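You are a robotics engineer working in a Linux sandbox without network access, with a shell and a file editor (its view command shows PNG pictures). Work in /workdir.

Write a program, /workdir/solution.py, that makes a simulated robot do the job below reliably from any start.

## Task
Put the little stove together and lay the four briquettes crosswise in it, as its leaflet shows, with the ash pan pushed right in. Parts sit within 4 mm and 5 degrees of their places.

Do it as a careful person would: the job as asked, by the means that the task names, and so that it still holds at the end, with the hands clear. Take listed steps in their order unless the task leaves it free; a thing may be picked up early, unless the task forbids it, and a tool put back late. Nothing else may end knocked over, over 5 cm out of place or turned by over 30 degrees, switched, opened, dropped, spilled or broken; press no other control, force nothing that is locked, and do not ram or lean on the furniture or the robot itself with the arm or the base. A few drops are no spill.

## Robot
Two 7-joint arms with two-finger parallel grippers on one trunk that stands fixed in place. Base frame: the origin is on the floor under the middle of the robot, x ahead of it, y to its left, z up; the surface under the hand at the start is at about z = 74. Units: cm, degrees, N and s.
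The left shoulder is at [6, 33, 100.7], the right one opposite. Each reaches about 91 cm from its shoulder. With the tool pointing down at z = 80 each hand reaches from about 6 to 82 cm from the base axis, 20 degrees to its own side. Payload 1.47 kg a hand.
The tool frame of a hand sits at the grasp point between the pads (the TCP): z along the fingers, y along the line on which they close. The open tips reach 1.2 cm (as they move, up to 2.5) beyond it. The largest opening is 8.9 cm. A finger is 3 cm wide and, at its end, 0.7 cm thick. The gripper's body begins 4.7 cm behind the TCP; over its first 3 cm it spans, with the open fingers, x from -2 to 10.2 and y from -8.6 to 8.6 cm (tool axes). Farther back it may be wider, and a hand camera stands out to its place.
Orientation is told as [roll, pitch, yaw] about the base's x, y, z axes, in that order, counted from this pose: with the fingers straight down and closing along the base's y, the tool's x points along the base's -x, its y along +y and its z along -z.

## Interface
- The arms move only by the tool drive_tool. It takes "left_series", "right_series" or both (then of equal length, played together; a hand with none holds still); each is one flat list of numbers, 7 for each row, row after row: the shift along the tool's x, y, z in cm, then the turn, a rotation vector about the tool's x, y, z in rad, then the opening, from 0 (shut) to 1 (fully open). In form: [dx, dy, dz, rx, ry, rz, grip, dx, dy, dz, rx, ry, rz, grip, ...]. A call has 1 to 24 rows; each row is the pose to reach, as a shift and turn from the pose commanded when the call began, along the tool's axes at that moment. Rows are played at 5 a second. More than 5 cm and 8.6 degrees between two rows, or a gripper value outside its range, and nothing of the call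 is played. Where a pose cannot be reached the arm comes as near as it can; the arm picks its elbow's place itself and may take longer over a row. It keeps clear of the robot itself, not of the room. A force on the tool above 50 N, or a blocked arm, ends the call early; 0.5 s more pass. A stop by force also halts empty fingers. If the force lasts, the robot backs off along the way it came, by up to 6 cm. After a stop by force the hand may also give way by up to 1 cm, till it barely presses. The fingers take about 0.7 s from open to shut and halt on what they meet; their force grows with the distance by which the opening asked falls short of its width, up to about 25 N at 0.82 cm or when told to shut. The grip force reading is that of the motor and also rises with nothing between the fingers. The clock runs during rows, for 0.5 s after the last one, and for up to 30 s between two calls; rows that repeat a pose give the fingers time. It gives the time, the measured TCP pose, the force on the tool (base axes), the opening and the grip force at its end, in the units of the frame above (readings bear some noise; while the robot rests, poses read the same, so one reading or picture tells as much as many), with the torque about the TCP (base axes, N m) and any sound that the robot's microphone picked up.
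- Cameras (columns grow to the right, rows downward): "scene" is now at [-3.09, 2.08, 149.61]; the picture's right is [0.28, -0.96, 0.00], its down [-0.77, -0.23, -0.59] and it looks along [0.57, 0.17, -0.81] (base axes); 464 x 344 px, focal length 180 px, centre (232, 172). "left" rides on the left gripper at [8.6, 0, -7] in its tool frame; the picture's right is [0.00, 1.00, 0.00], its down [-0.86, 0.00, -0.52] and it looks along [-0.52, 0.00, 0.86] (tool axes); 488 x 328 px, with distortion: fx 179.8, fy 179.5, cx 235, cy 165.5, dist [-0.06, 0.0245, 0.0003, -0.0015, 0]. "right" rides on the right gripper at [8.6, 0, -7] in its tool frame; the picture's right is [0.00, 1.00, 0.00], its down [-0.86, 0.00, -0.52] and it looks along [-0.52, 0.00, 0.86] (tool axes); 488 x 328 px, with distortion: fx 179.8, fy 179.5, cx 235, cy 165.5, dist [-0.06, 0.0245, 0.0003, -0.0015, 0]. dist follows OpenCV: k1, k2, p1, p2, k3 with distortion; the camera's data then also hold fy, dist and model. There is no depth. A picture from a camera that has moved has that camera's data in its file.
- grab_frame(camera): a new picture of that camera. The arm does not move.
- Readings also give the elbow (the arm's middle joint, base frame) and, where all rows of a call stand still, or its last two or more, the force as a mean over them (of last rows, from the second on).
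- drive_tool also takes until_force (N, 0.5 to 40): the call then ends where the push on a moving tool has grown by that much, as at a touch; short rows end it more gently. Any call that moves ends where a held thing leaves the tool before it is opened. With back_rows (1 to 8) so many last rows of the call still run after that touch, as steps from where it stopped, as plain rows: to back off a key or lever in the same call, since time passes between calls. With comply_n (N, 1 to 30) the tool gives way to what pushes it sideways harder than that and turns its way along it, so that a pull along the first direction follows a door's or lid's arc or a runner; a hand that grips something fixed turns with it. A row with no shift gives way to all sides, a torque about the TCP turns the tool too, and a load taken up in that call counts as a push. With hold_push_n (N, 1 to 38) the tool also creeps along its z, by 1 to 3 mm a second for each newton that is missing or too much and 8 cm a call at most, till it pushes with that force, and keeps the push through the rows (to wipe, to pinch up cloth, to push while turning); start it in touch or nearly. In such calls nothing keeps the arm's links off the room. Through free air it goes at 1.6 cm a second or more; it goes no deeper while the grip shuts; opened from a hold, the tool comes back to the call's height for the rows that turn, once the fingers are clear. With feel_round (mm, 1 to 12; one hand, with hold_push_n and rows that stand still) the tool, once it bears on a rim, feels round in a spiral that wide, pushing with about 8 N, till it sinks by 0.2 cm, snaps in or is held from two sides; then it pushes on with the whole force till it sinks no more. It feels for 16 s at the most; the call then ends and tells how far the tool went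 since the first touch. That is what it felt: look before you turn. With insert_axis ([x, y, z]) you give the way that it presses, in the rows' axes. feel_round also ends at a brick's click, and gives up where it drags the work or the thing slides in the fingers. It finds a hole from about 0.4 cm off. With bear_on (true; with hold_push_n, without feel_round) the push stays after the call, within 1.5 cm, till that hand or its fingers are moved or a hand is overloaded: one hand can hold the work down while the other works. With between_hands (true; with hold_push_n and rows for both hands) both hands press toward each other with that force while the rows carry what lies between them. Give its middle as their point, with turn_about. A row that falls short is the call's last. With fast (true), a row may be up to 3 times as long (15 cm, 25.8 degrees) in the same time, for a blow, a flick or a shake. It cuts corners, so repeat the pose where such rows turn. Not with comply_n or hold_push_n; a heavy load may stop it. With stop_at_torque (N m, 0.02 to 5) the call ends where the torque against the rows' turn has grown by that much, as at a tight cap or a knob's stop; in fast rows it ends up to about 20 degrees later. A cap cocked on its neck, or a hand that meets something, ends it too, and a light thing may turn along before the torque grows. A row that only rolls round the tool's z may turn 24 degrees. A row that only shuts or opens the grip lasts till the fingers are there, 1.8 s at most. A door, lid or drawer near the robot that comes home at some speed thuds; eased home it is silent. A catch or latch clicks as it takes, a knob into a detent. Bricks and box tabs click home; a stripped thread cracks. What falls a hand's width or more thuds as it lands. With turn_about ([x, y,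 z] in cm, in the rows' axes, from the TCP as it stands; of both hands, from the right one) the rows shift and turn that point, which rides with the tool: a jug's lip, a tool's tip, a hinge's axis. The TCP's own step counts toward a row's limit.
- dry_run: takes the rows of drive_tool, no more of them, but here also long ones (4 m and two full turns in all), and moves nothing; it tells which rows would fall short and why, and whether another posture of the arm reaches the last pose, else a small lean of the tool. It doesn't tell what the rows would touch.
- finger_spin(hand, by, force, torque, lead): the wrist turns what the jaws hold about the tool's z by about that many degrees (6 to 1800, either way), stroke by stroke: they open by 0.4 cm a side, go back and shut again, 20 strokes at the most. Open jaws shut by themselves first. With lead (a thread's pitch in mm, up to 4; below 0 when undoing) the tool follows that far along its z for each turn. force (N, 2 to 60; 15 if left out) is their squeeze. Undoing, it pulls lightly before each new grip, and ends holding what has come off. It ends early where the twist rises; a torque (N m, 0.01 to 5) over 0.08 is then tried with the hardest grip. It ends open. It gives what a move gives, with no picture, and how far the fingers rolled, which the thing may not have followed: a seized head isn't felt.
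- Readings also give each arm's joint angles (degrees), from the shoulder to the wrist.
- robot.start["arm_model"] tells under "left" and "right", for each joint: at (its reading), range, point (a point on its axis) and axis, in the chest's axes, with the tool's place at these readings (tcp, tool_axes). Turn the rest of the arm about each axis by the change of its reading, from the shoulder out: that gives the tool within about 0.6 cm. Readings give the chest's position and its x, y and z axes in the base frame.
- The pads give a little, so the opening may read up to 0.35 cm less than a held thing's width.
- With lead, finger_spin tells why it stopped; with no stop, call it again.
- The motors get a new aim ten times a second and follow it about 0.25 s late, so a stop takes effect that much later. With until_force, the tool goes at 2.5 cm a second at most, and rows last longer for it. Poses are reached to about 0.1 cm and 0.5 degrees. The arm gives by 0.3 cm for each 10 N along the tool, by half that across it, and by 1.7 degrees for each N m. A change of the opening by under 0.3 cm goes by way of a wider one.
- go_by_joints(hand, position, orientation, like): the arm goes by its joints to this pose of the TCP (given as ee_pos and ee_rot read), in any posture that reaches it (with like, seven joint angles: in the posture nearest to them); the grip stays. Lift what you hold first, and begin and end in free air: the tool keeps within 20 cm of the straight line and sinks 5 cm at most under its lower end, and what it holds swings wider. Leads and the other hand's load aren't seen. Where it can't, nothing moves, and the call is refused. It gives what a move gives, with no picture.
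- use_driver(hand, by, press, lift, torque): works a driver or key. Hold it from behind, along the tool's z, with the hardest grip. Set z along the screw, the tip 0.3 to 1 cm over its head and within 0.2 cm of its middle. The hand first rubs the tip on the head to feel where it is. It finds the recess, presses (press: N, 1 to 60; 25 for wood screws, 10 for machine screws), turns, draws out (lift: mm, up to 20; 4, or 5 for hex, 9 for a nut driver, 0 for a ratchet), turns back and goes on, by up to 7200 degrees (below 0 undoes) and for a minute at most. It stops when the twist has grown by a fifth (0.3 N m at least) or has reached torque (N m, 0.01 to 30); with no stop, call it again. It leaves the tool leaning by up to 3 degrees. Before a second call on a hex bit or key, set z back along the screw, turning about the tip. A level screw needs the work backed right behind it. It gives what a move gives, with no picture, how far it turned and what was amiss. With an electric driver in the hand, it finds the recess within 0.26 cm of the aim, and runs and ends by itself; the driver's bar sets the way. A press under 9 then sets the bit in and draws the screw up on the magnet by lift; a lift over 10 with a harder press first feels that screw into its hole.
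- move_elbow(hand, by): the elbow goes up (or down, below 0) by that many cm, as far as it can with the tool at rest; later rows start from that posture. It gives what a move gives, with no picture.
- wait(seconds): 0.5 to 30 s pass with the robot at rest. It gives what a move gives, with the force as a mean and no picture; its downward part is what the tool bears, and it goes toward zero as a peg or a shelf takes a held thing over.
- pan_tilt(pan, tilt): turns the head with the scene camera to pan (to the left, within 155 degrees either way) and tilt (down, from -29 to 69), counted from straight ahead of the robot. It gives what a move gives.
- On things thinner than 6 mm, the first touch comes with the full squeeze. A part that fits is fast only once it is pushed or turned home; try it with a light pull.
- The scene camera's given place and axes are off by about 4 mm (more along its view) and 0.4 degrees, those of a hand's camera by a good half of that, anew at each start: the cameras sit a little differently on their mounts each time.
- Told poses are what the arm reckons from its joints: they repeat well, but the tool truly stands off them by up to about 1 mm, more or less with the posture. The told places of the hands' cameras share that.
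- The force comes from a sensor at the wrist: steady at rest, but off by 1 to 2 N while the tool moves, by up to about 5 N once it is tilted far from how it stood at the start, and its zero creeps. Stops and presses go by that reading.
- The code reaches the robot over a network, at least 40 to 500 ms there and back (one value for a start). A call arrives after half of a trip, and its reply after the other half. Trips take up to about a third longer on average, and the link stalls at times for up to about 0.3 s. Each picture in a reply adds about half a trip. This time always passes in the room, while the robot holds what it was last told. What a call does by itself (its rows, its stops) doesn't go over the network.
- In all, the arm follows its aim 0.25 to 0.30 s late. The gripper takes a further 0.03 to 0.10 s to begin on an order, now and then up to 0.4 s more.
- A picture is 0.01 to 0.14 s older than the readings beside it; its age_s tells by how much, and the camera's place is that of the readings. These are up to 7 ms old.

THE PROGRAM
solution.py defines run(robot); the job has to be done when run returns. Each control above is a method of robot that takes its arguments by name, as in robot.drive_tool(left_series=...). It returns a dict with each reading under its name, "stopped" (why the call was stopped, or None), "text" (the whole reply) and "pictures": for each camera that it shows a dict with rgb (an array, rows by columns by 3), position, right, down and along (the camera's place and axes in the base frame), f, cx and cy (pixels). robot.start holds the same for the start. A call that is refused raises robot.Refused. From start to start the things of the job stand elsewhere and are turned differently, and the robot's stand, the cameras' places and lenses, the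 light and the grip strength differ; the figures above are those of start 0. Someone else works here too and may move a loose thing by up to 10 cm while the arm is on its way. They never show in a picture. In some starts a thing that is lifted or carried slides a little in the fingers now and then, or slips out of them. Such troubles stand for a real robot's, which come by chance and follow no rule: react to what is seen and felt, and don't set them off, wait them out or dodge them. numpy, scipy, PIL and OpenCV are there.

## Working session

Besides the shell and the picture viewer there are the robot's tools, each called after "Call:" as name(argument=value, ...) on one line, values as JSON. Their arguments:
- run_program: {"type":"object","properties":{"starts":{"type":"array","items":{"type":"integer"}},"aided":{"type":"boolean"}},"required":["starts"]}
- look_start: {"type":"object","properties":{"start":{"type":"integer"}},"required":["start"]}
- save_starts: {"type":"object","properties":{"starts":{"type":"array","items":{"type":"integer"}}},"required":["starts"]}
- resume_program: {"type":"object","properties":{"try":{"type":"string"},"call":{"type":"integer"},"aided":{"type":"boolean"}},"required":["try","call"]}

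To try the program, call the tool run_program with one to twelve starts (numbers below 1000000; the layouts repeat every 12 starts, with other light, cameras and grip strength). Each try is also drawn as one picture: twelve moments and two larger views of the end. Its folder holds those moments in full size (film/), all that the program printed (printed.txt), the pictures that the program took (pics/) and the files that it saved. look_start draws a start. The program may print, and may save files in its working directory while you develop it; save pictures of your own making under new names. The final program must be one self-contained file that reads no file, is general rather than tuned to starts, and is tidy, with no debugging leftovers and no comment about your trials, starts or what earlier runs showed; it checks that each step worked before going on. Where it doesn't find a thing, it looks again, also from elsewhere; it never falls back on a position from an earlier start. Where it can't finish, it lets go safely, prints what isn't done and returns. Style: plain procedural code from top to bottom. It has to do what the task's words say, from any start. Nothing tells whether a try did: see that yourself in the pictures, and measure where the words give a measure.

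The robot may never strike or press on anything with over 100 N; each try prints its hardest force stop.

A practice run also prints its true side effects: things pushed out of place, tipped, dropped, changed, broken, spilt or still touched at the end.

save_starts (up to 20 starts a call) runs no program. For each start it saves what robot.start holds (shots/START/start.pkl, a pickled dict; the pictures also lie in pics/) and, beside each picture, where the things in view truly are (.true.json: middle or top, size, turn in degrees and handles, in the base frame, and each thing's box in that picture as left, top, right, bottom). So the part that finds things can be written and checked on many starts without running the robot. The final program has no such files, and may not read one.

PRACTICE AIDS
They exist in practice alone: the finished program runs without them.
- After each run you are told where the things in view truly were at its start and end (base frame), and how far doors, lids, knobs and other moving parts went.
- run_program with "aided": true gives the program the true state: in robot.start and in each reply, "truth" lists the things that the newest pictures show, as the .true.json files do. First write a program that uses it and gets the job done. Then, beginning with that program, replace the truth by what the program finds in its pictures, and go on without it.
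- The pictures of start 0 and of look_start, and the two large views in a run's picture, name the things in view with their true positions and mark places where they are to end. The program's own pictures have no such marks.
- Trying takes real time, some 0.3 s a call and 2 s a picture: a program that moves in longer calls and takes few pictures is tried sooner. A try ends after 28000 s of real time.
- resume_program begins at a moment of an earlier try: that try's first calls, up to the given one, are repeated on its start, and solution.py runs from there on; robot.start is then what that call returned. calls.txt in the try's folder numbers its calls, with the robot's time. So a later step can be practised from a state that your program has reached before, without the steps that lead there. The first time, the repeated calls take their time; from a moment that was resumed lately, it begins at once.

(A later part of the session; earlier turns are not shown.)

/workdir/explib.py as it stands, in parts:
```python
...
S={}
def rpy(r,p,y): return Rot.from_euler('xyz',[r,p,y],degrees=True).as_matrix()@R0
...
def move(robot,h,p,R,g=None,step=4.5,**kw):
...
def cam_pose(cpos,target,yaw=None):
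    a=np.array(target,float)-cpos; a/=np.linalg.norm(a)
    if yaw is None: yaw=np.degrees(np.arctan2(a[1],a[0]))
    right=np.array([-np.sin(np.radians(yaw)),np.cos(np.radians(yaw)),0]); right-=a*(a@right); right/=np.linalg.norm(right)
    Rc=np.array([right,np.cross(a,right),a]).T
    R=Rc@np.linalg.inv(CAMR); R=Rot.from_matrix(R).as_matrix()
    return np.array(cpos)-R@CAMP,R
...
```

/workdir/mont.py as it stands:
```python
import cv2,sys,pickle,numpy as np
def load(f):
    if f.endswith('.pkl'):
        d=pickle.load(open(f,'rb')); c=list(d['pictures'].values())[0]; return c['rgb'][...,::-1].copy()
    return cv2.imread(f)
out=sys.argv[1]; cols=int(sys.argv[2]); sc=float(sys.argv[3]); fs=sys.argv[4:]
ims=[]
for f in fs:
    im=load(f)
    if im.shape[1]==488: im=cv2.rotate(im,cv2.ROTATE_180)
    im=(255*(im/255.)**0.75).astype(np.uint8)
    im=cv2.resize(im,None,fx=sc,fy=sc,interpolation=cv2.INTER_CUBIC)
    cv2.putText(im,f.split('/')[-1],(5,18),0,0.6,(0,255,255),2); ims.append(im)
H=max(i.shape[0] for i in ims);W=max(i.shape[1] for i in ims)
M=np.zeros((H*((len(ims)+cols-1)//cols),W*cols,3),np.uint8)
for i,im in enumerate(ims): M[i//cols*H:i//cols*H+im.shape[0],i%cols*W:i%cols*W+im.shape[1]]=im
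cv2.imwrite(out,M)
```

View /workdir/pics/a.png

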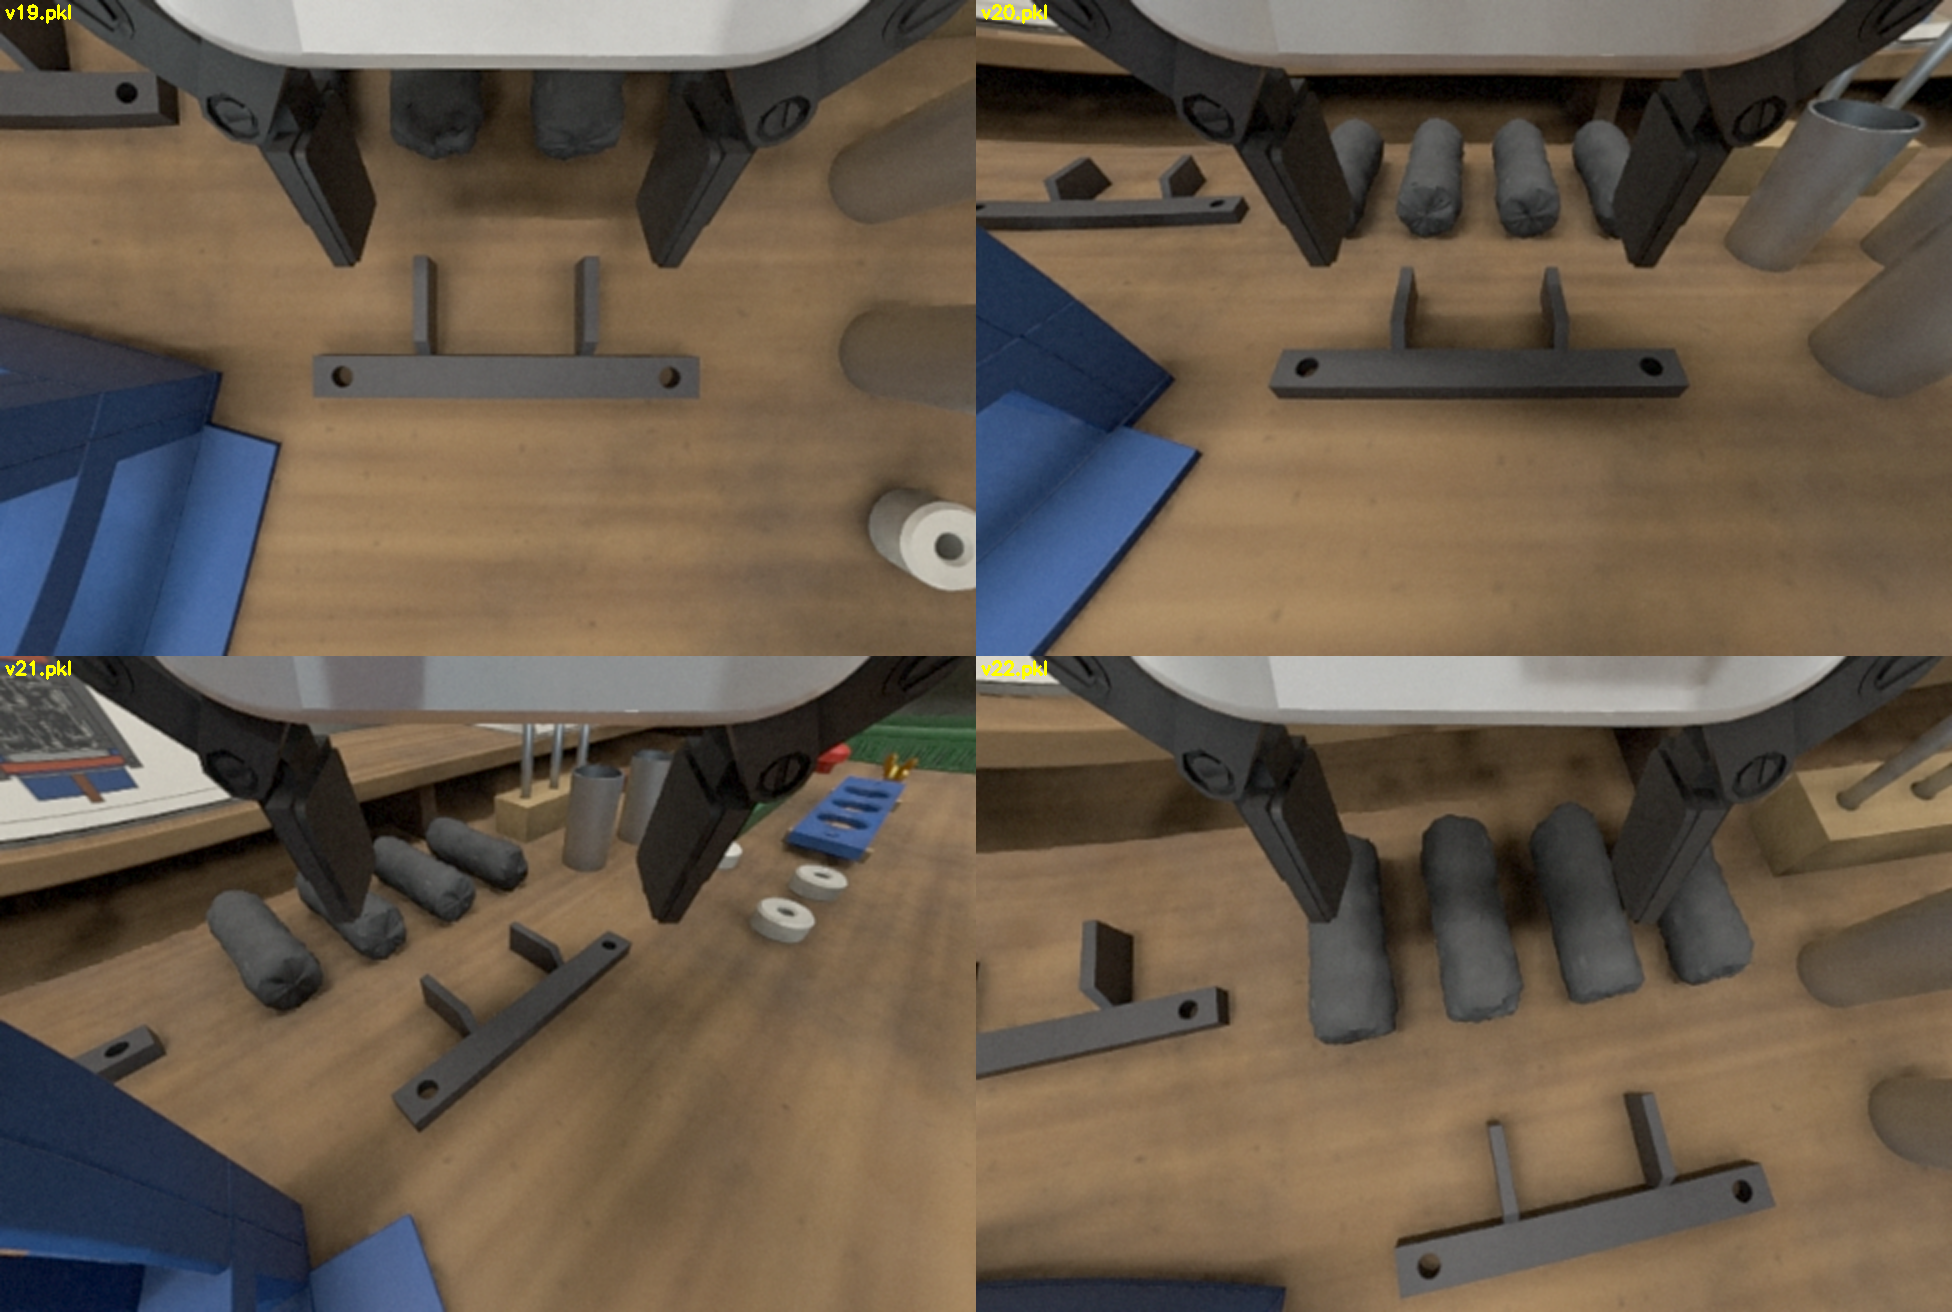

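View /workdir/pics/b.png

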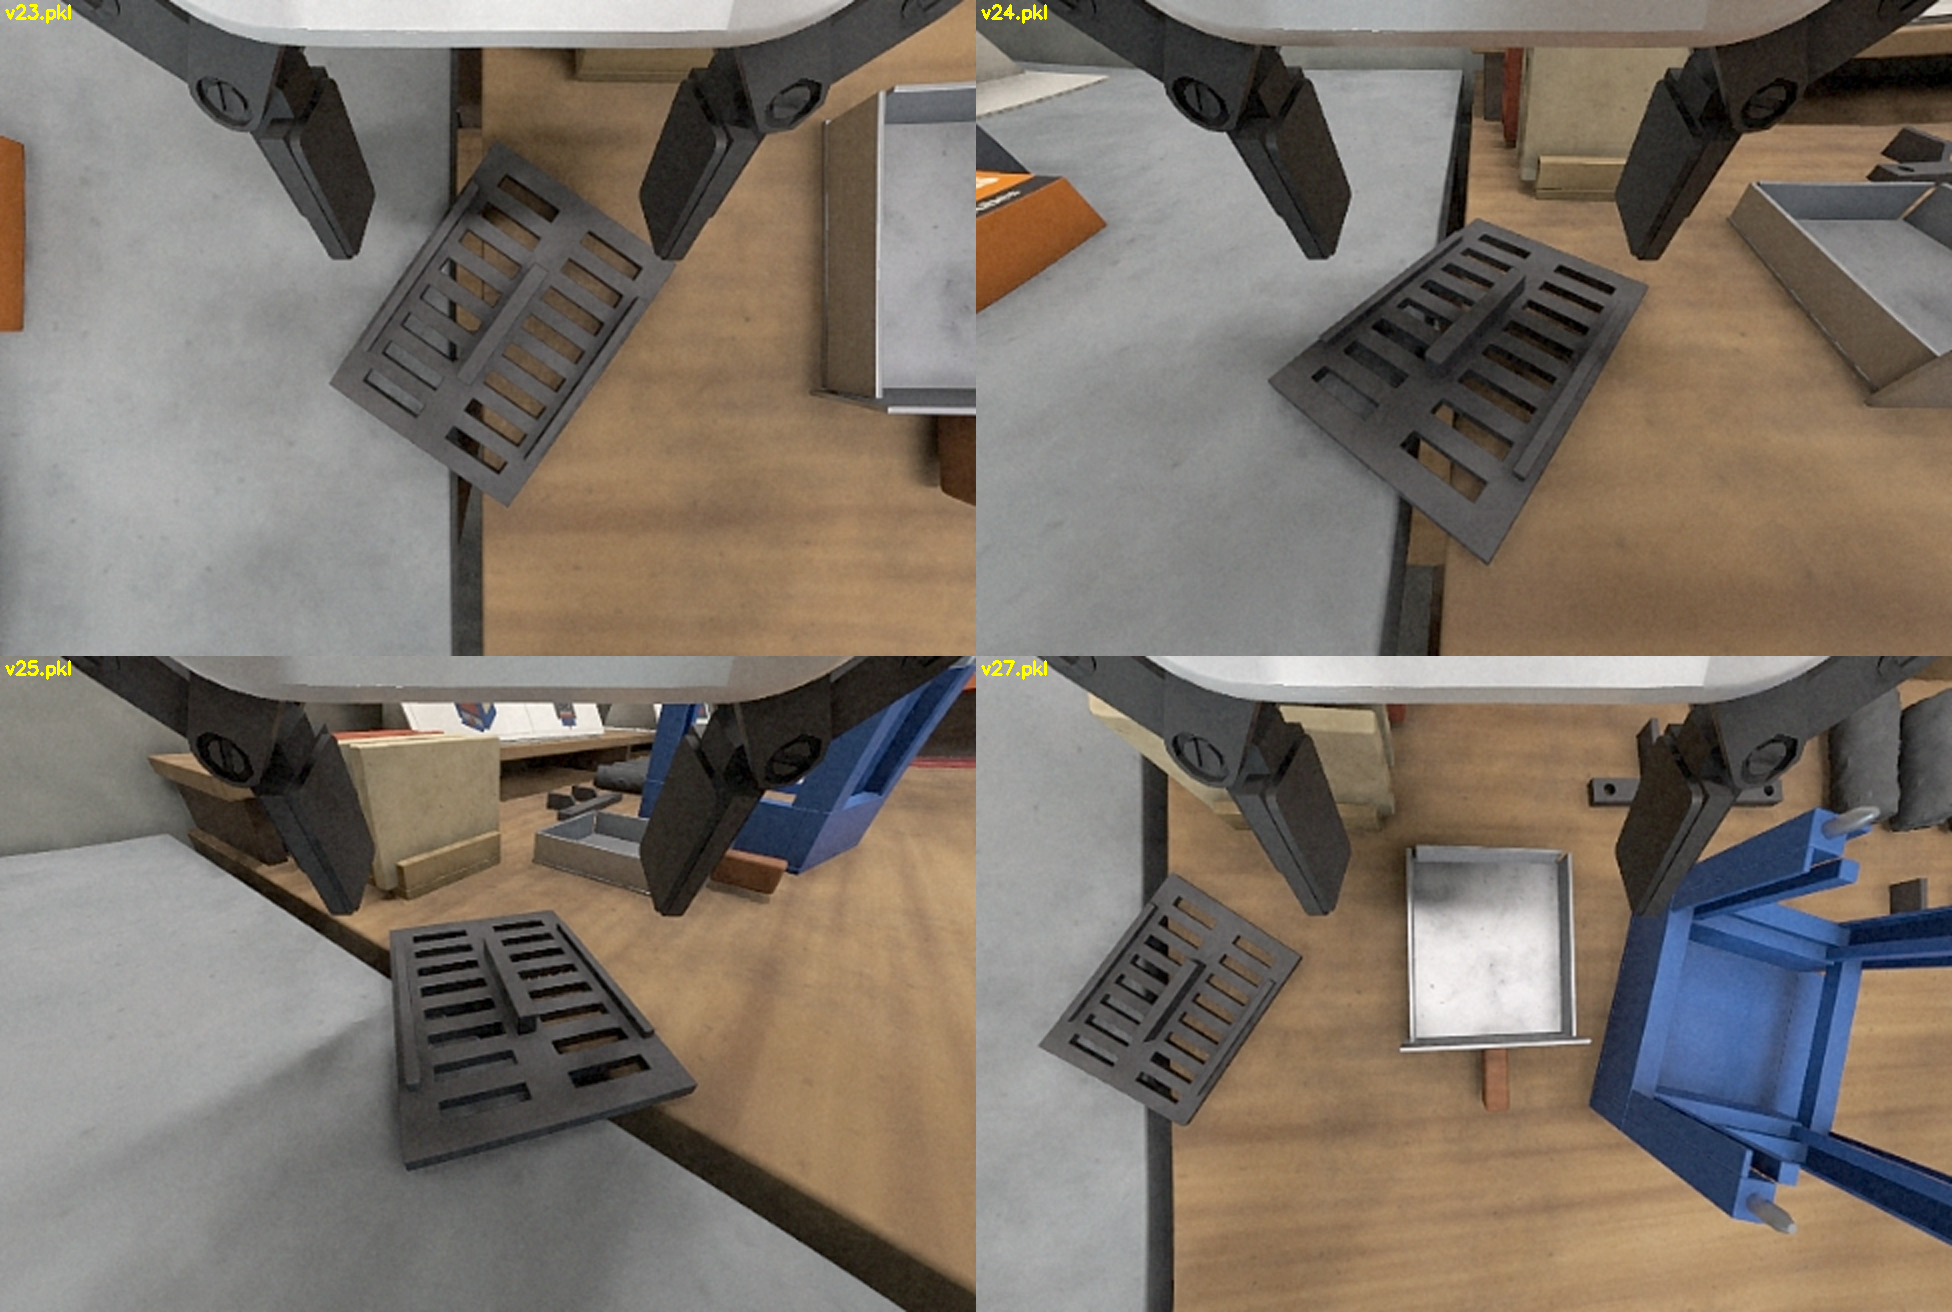

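View /workdir/pics/c.png

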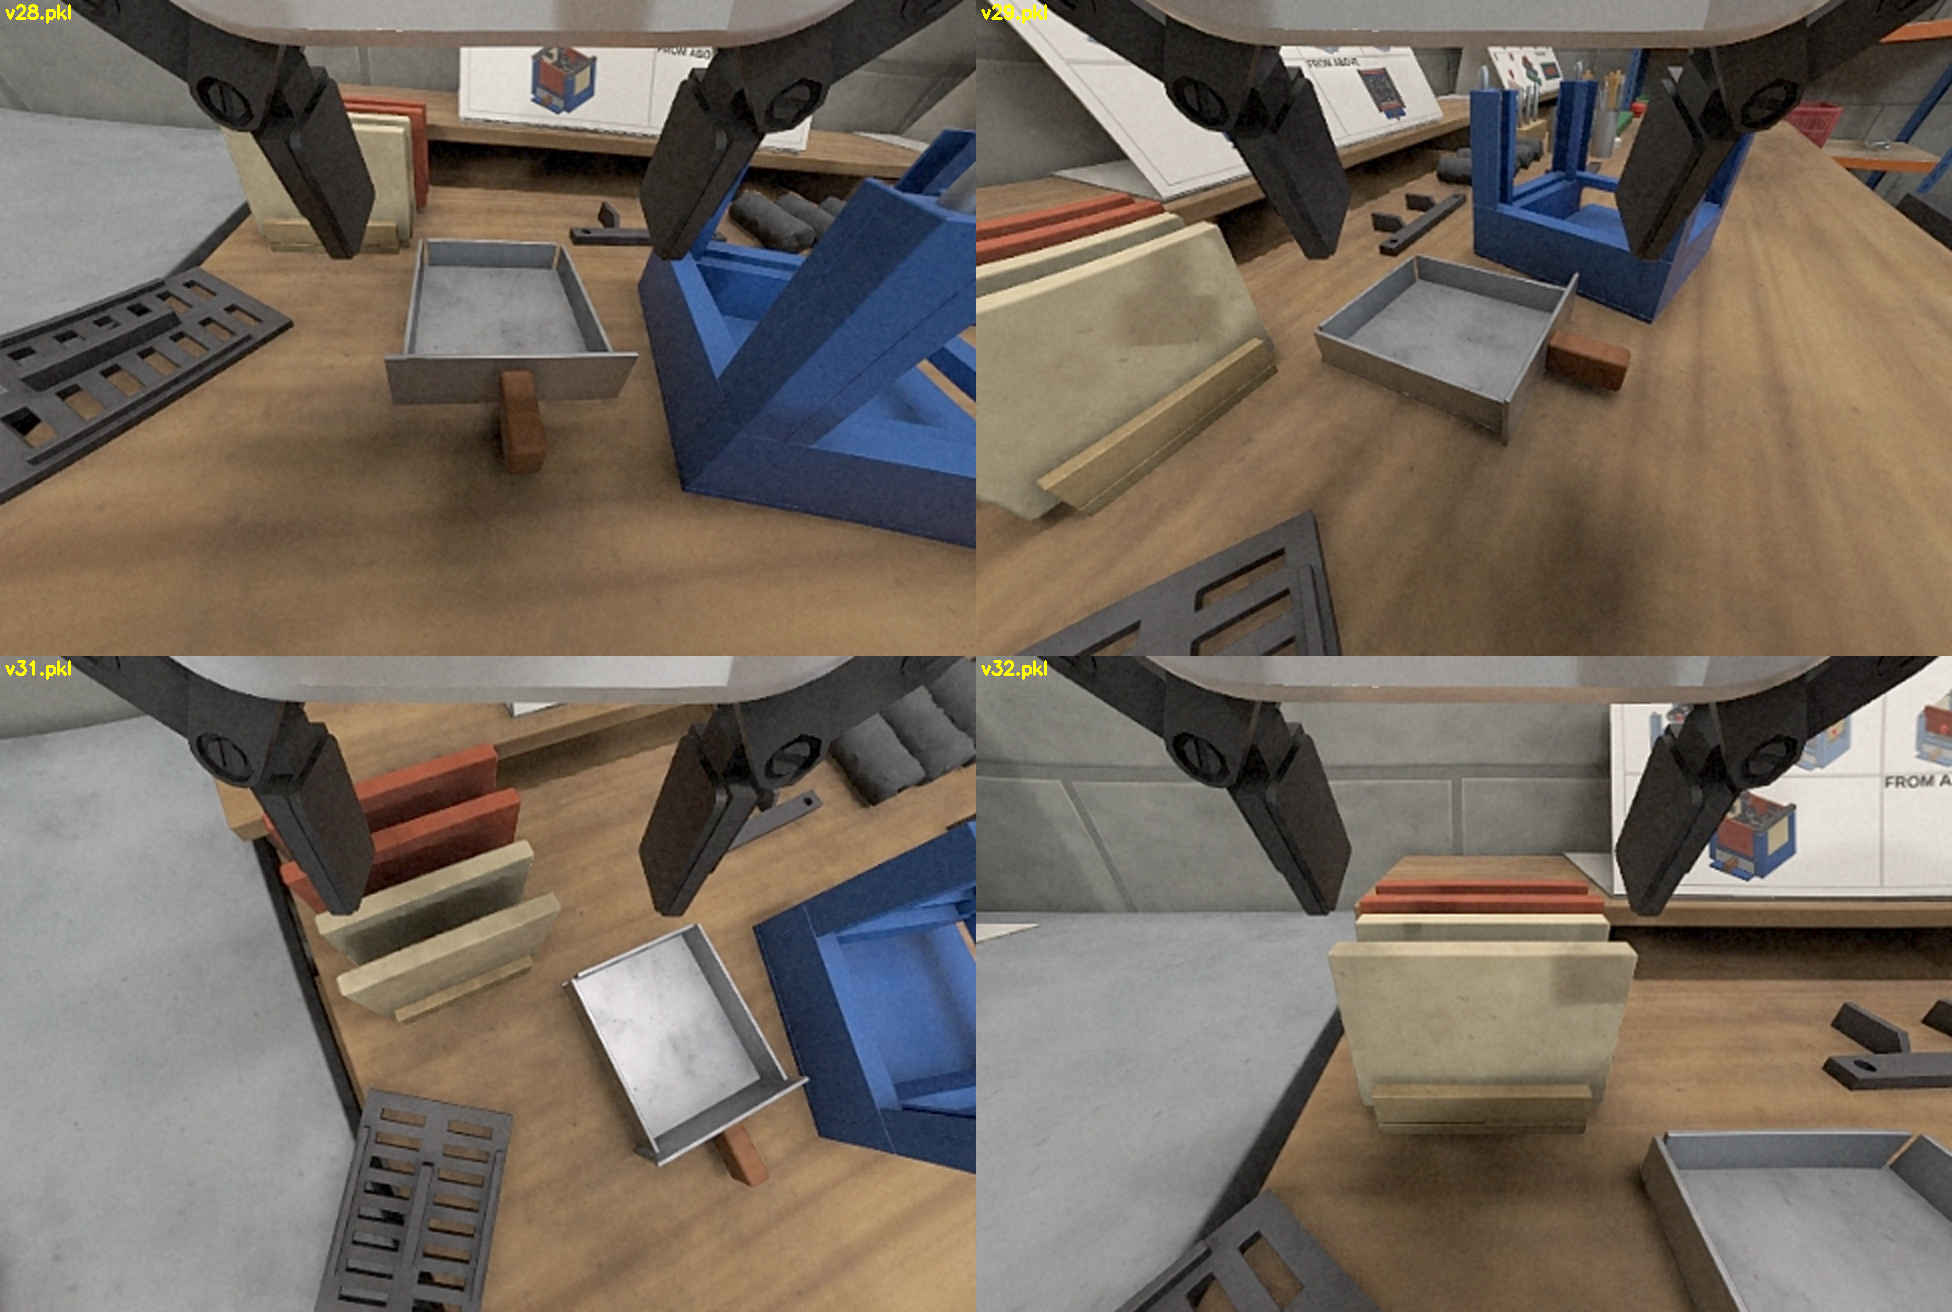

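View /workdir/pics/d.png

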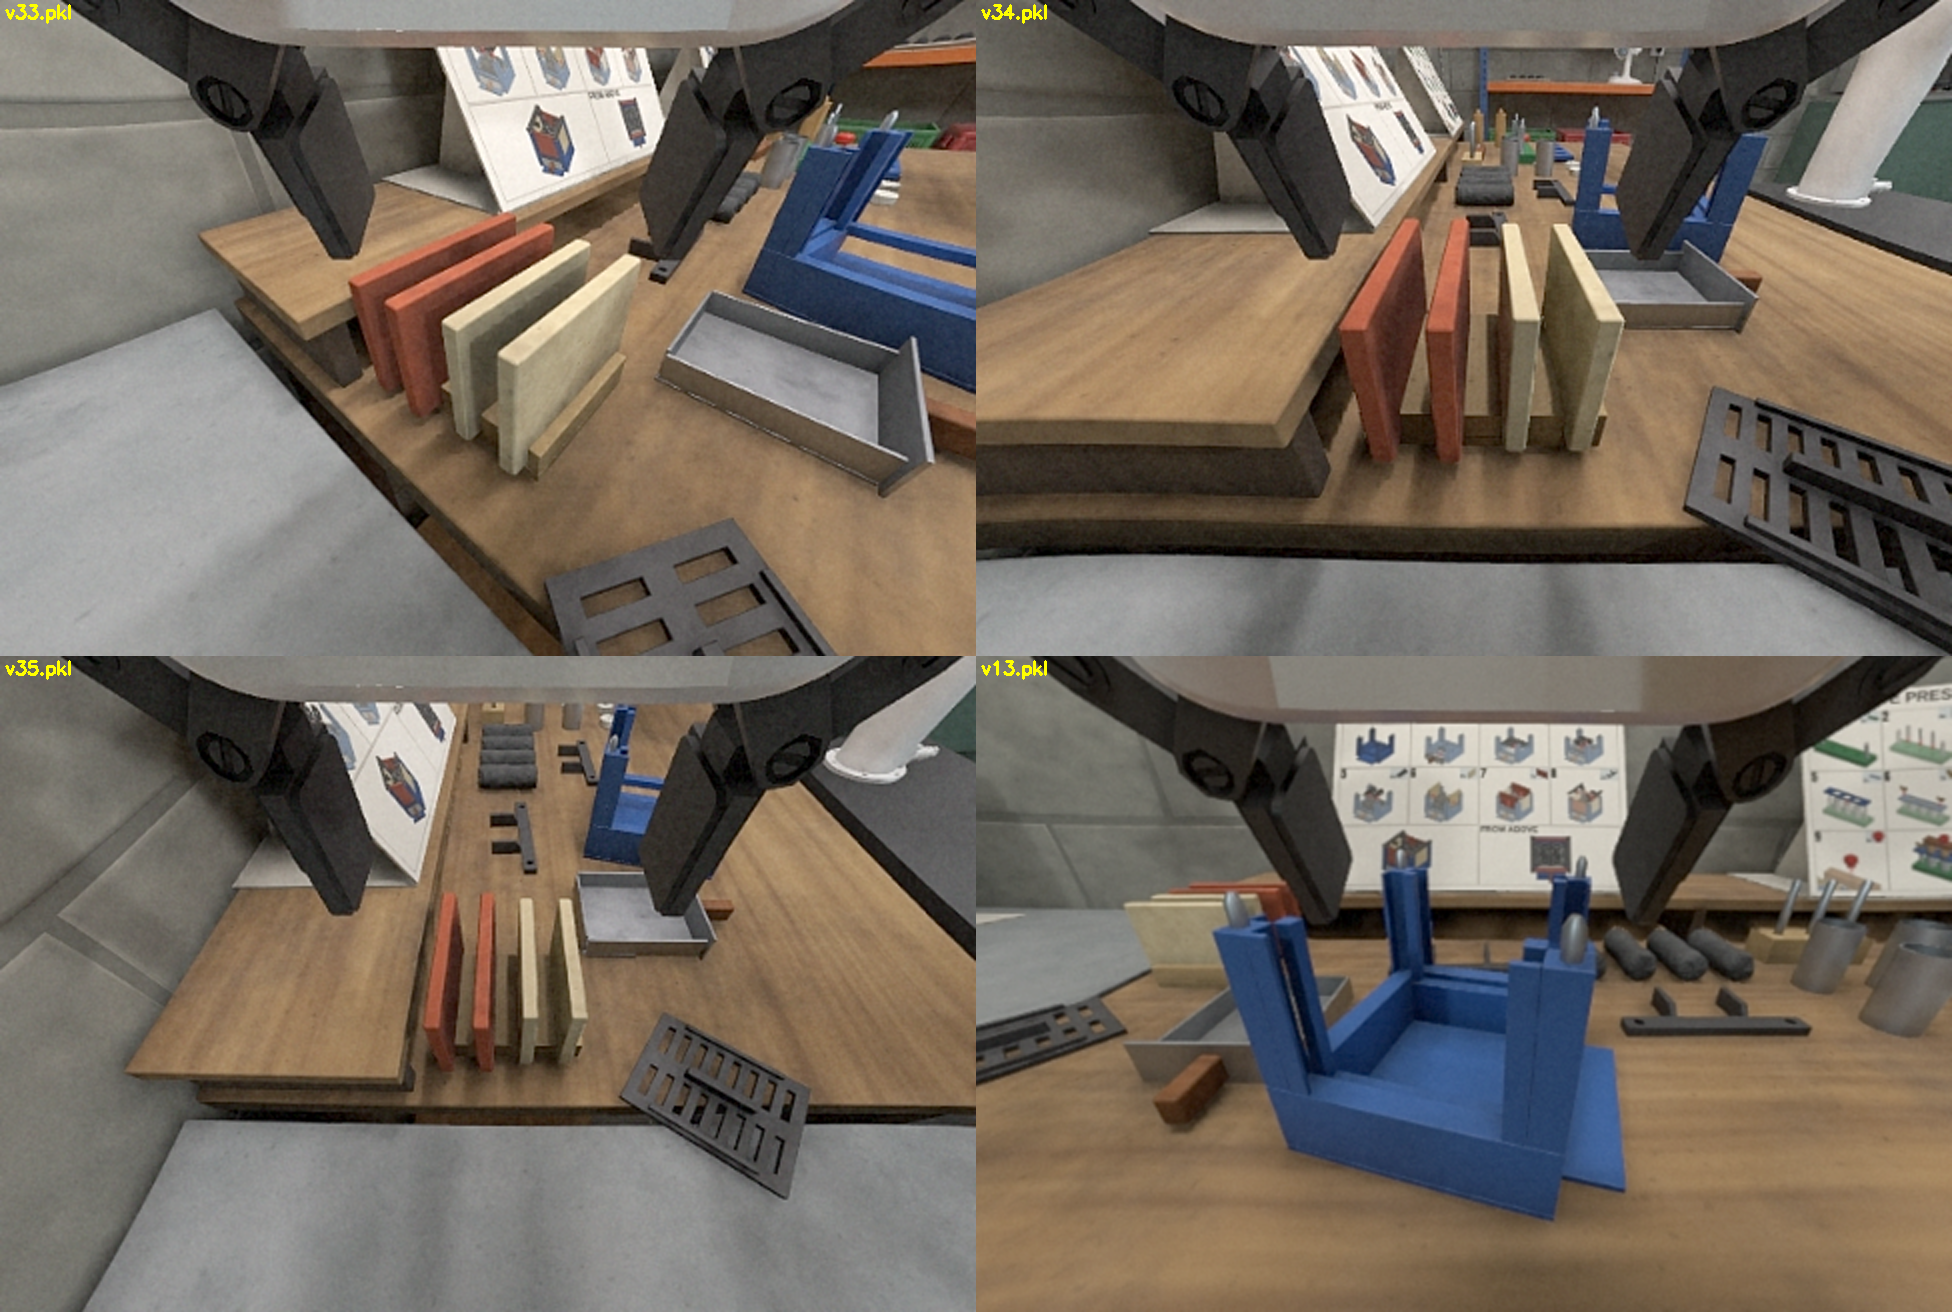

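```bash
cd /workdir; cat > tools.py <<'E'
import cv2,pickle,json,numpy as np
def loadv(f):
    if f.endswith('.pkl'):
        d=pickle.load(open(f,'rb')); return list(d['pictures'].values())[0]
    c=json.load(open(f.replace('.png','.json'))); c={k:(np.array(v) if isinstance(v,list) else v) for k,v in c.items()}
    c['rgb']=cv2.imread(f)[...,::-1].copy(); return c
def proj(c,P):
    q=(P-c['position'])@np.array([c['right'],c['down'],c['along']]).T
    x=q[...,0]/q[...,2];y=q[...,1]/q[...,2]
    if 'dist' in c:
        k1,k2,p1,p2,k3=c['dist'];r=x*x+y*y;s=1+r*(k1+r*(k2+r*k3))
        x,y=x*s+2*p1*x*y+p2*(r+2*x*x),y*s+p1*(r+2*y*y)+2*p2*x*y
    return np.stack([c['f']*x+c['cx'],c.get('fy',c['f'])*y+c['cy']],-1)
def ortho(c,o,ex,ey,xr,yr,s=40,gain=0.6,grid=True):
    xs=np.arange(xr[0],xr[1],1/s);ys=np.arange(yr[1],yr[0],-1/s)
    P=np.array(o)+xs[None,:,None]*np.array(ex)+ys[:,None,None]*np.array(ey)
    uv=proj(c,P).astype(np.float32)
    im=cv2.remap(c['rgb'],uv[...,0],uv[...,1],cv2.INTER_CUBIC)
    im=(255*(im/255.)**gain).astype(np.uint8)[...,::-1].copy()
    if grid:
        for x in range(int(np.ceil(xr[0])),int(xr[1])+1):
            for y in range(int(np.ceil(yr[0])),int(yr[1])+1):
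                cv2.circle(im,(int(round((x-xr[0])*s)),int(round((yr[1]-y)*s))),1,(0,0,255),-1)
            cv2.putText(im,str(x),(int((x-xr[0])*s)-5,12),0,0.4,(0,255,255),1)
        for y in range(int(np.ceil(yr[0])),int(yr[1])+1): cv2.putText(im,str(y),(2,int((yr[1]-y)*s)+4),0,0.4,(0,255,255),1)
    return im
def axes(yaw):
    a=np.radians(yaw);return np.array([np.cos(a),np.sin(a),0]),np.array([-np.sin(a),np.cos(a),0])
def ray(c,u,v):
    p=cv2.undistortPoints(np.array([[[u,v]]],float),np.array([[c['f'],0,c['cx']],[0,c.get('fy',c['f']),c['cy']],[0,0,1]]),c.get('dist',np.zeros(5)))[0,0]
    d=c['along']+p[0]*c['right']+p[1]*c['down'];return d/np.linalg.norm(d)
def tri(obs):
    A=np.zeros((3,3));b=np.zeros(3)
    for c,u,v in obs:
        d=ray(c,u,v);M=np.eye(3)-np.outer(d,d);A+=M;b+=M@c['position']
    P=np.linalg.solve(A,b);return P,[np.round(proj(c,P)-[u,v],1) for c,u,v in obs]
E
python3 - <<'E'
from tools import *
V=lambda i:loadv('runs/004_start8/v%02d.pkl'%i)
ex,ey=axes(-15);o=np.array([50.8,-11.9,74])+ey*1.5
Z=np.array([0,0,1.])
a=ortho(V(8),o+Z*13.4,ex,ey,(-10,-3),(3,10),s=70)
b=ortho(V(10),o+Z*13.4,ex,ey,(3,10),(-10,-3),s=70)
c=ortho(V(9),o+Z*13.4,ex,ey,(-10,-3),(-10,-3),s=70)
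d=ortho(V(7),o+Z*5,ex,ey,(-12,12),(-13,11),s=36)
e=ortho(V(13),o-ex*8.6,-ey,Z,(-11,13),(-2,22),s=36)
top=np.hstack([a,b,c]);bot=np.hstack([d,e])
top=np.pad(top,((0,0),(0,bot.shape[1]-top.shape[1]),(0,0)))
cv2.imwrite('pics/a.png',np.vstack([top,bot]))
E
```

```text
(no output)
```

View /workdir/pics/a.png

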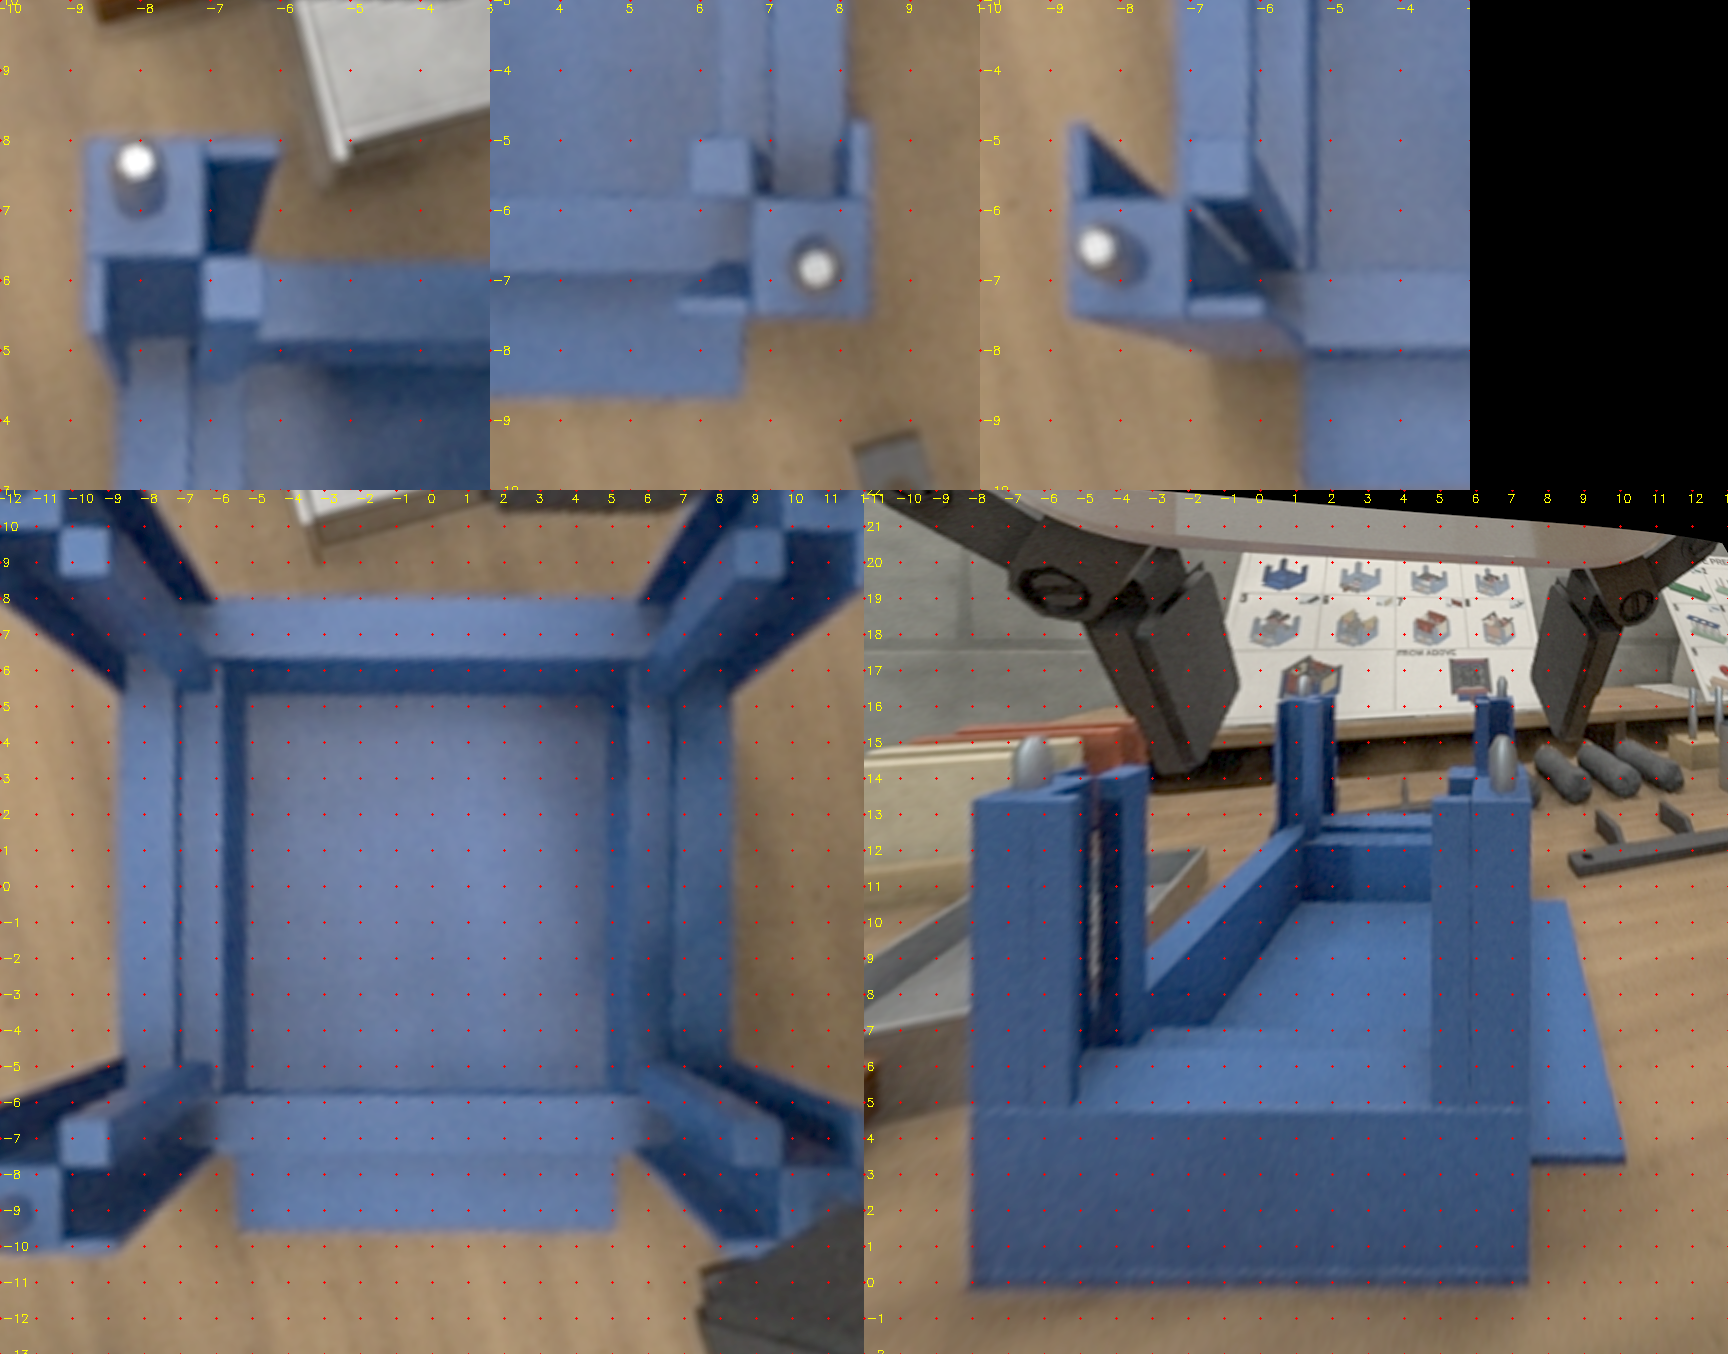

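```bash
cd /workdir; cat > exp3.py <<'E'
def run(robot):
    S['r']=robot.start
    k=[0]
    def shot(h,tag):
        r=robot.grab_frame(camera=h); k[0]+=1
        r['state']={a:b for a,b in S['r'].items() if a!='pictures'}
        pickle.dump(r,open('g%02d.pkl'%k[0],'wb')); print(k[0],h,tag,S['r']['right_opening'],S['r']['left_opening'])
    def view(h,c,t,yaw=None):
        p,R=cam_pose(np.array(c,float),t,yaw); move(robot,h,p,R)
    def grip(h,g):
        S['g'+h]=g; S['r']=robot.drive_tool(**{h+'_series':[0,0,0,0,0,0,g]*4})
    move(robot,'right',[42,-12,92],rpy(0,0,0))
    move(robot,'left',[45,45,105],rpy(0,0,-50))
    view('left',[40,20,100],[40,-12,96],-90); 
    for g in (1,0.55,0.25,0):
        grip('right',g); shot('left','side'); shot('right','own')
    move(robot,'right',[42,-12,92],rpy(0,0,-90))
    for g in (0,0.25,0.55,1):
        grip('right',g); shot('left','back')
    move(robot,'right',[42,-12,92],rpy(0,0,-175))
    move(robot,'right',[42,-12,92],rpy(0,0,-270))
    for g in (1,0.25):
        grip('right',g); shot('left','front')
    move(robot,'right',[42,-12,92],rpy(0,0,-225)); shot('left','obl')
E
cat explib.py exp3.py > solution.py
```

```text
(no output)
```

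Call:
run_program(starts=[1])

```text
start 1: the program ran to its end; ended at 36 s after 32 calls; force stops 0; side effects: none; picture: runs/005_start1/film.png
truly, at the start (base frame, cm): stove frame middle [63.5, 8.5, 81.5], turned -87.0 degrees; ash pan middle [41.7, 25.3, 75.8], turned -79.0 degrees; grate middle [46.4, 46.9, 74.8], turned -16.0 degrees; test briquette middle [72.8, -4.5, 75.7], turned -3.0 degrees; test briquette middle [71.6, -10.3, 75.7], turned -179.0 degrees; test briquette middle [72.1, -16.2, 75.7], turned -5.0 degrees; test briquette middle [74.6, -22.7, 75.7], turned -171.0 degrees; narrow clay tile middle [65.5, 36.0, 79.0], turned -76.0 degrees; narrow clay tile middle [68.8, 36.8, 79.0], turned -76.0 degrees; wide clay tile middle [72.2, 37.6, 79.0], turned -76.0 degrees; wide clay tile middle [75.5, 38.4, 79.0], turned -76.0 degrees; pot rest middle [47.1, -11.4, 75.0], turned 22.0 degrees; pot rest middle [60.1, -14.1, 75.0], turned -167.0 degrees; wrapped briquette middle [42.0, 73.7, 75.9], turned 4.0 degrees; wrapped briquette middle [42.0, 81.1, 75.9], turned 2.0 degrees; ejector disc middle [50.5, -31.5, 74.8], turned -90.0 degrees
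truly, at the end (base frame, cm): stove frame middle [63.5, 8.5, 81.5], turned -87.0 degrees; ash pan middle [41.7, 25.3, 75.8], turned -79.0 degrees; grate middle [46.4, 46.9, 74.8], turned -16.0 degrees; test briquette middle [72.8, -4.5, 75.7], turned -3.0 degrees; test briquette middle [71.6, -10.3, 75.7], turned -179.0 degrees; test briquette middle [72.1, -16.2, 75.7], turned -5.0 degrees; test briquette middle [74.6, -22.7, 75.7], turned -171.0 degrees; narrow clay tile middle [65.5, 36.0, 79.0], turned -76.0 degrees; pot rest middle [47.1, -11.4, 75.0], turned 22.0 degrees; pot rest middle [60.1, -14.1, 75.0], turned -167.0 degrees; ejector disc middle [50.5, -31.5, 74.8], turned -90.0 degrees; press pipe middle [58.5, -30.5, 77.7], turned -90.0 degrees; ejector disc middle [50.0, -39.5, 74.8], turned -90.0 degrees; press pipe middle [66.5, -30.0, 77.7], turned -90.0 degrees; ejector disc middle [58.0, -39.0, 74.8], turned -90.0 degrees; press pipe middle [66.0, -38.5, 77.7], turned -90.0 degrees
right at [ 41.96 -12.    91.98] [0.0, 0.0, 0.1] err [-0.04  0.   -0.02] 0.1 [59.8, -7.8, -28.8, 132.6, -4.6, 54.3, -146.2]
left at [ 45.01  44.96 105.01] [-0.1, 0.3, -49.9] err [ 0.01 -0.04  0.01] 0.3 [-37.6, -14.4, 18.2, 117.5, 4.4, 76.5, 109.2]
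left at [ 39.99   9.26 102.41] [0.5, -51.7, -90.5] err [-0.01  0.08 -0.01] 0.3 [-9.8, -23.6, 18.8, 141.3, 64.9, 70.0, 68.3]
1 left side 8.89 8.89
2 right own 8.89 8.89
3 left side 4.9 8.89
4 right own 4.9 8.89
5 left side 2.2 8.89
6 right own 2.2 8.89
7 left side 0.0 8.89
8 right own 0.0 8.89
right at [ 41.98 -12.01  92.03] [-0.1, 0.0, -90.2] err [-0.02 -0.01  0.03] 0.2 [51.2, -7.3, -20.4, 132.5, -3.1, 54.4, -57.1]
9 left back 0.0 8.89
10 left back 2.2 8.89
11 left back 4.9 8.89
12 left back 8.89 8.89
right at [ 42.04 -11.95  92.  ] [-0.2, 0.1, -175.2] err [0.04 0.05 0.  ] 0.3 [43.8, -6.9, -13.3, 132.6, -1.8, 54.1, 26.9]
right at [ 42.02 -12.09  91.97] [0.1, 0.2, 89.9] err [ 0.02 -0.09 -0.03] 0.2 [42.3, -6.9, -11.8, 132.5, -1.9, 54.4, 121.7]
13 left front 8.89 8.89
14 left front 2.27 8.89
right at [ 41.99 -12.01  91.97] [-0.2, -0.2, 135.1] err [-0.01 -0.01 -0.03] 0.3 [43.8, -7.0, -13.3, 132.7, -1.7, 54.1, 76.5]
15 left obl 2.27 8.89
```

```bash
cd /workdir; cat > t1.py <<'E'
from tools import *
from explib import rpy
def g(i):
    d=pickle.load(open('runs/005_start1/g%02d.pkl'%i,'rb'));s=d['state']
    return list(d['pictures'].values())[0],np.array(s['right_ee_pos']),rpy(*s['right_ee_rot'])
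ims=[]
for i,ax,off in [(1,0,0),(5,0,0),(10,1,0),(12,1,0),(14,1,9),(11,1,0)]:
    c,p,R=g(i)
    ims.append(ortho(c,p+R[:,0]*off,R[:,ax],-R[:,2],(-12,12),(-4,22),s=24,gain=0.6))
cv2.imwrite('pics/a.png',np.vstack([np.hstack(ims[:3]),np.hstack(ims[3:])]))
E
python3 t1.py; R=runs/005_start1; python3 mont.py pics/b.png 2 1.7 $R/g0[248].pkl $R/g15.pkl
```

```text
(no output)
```

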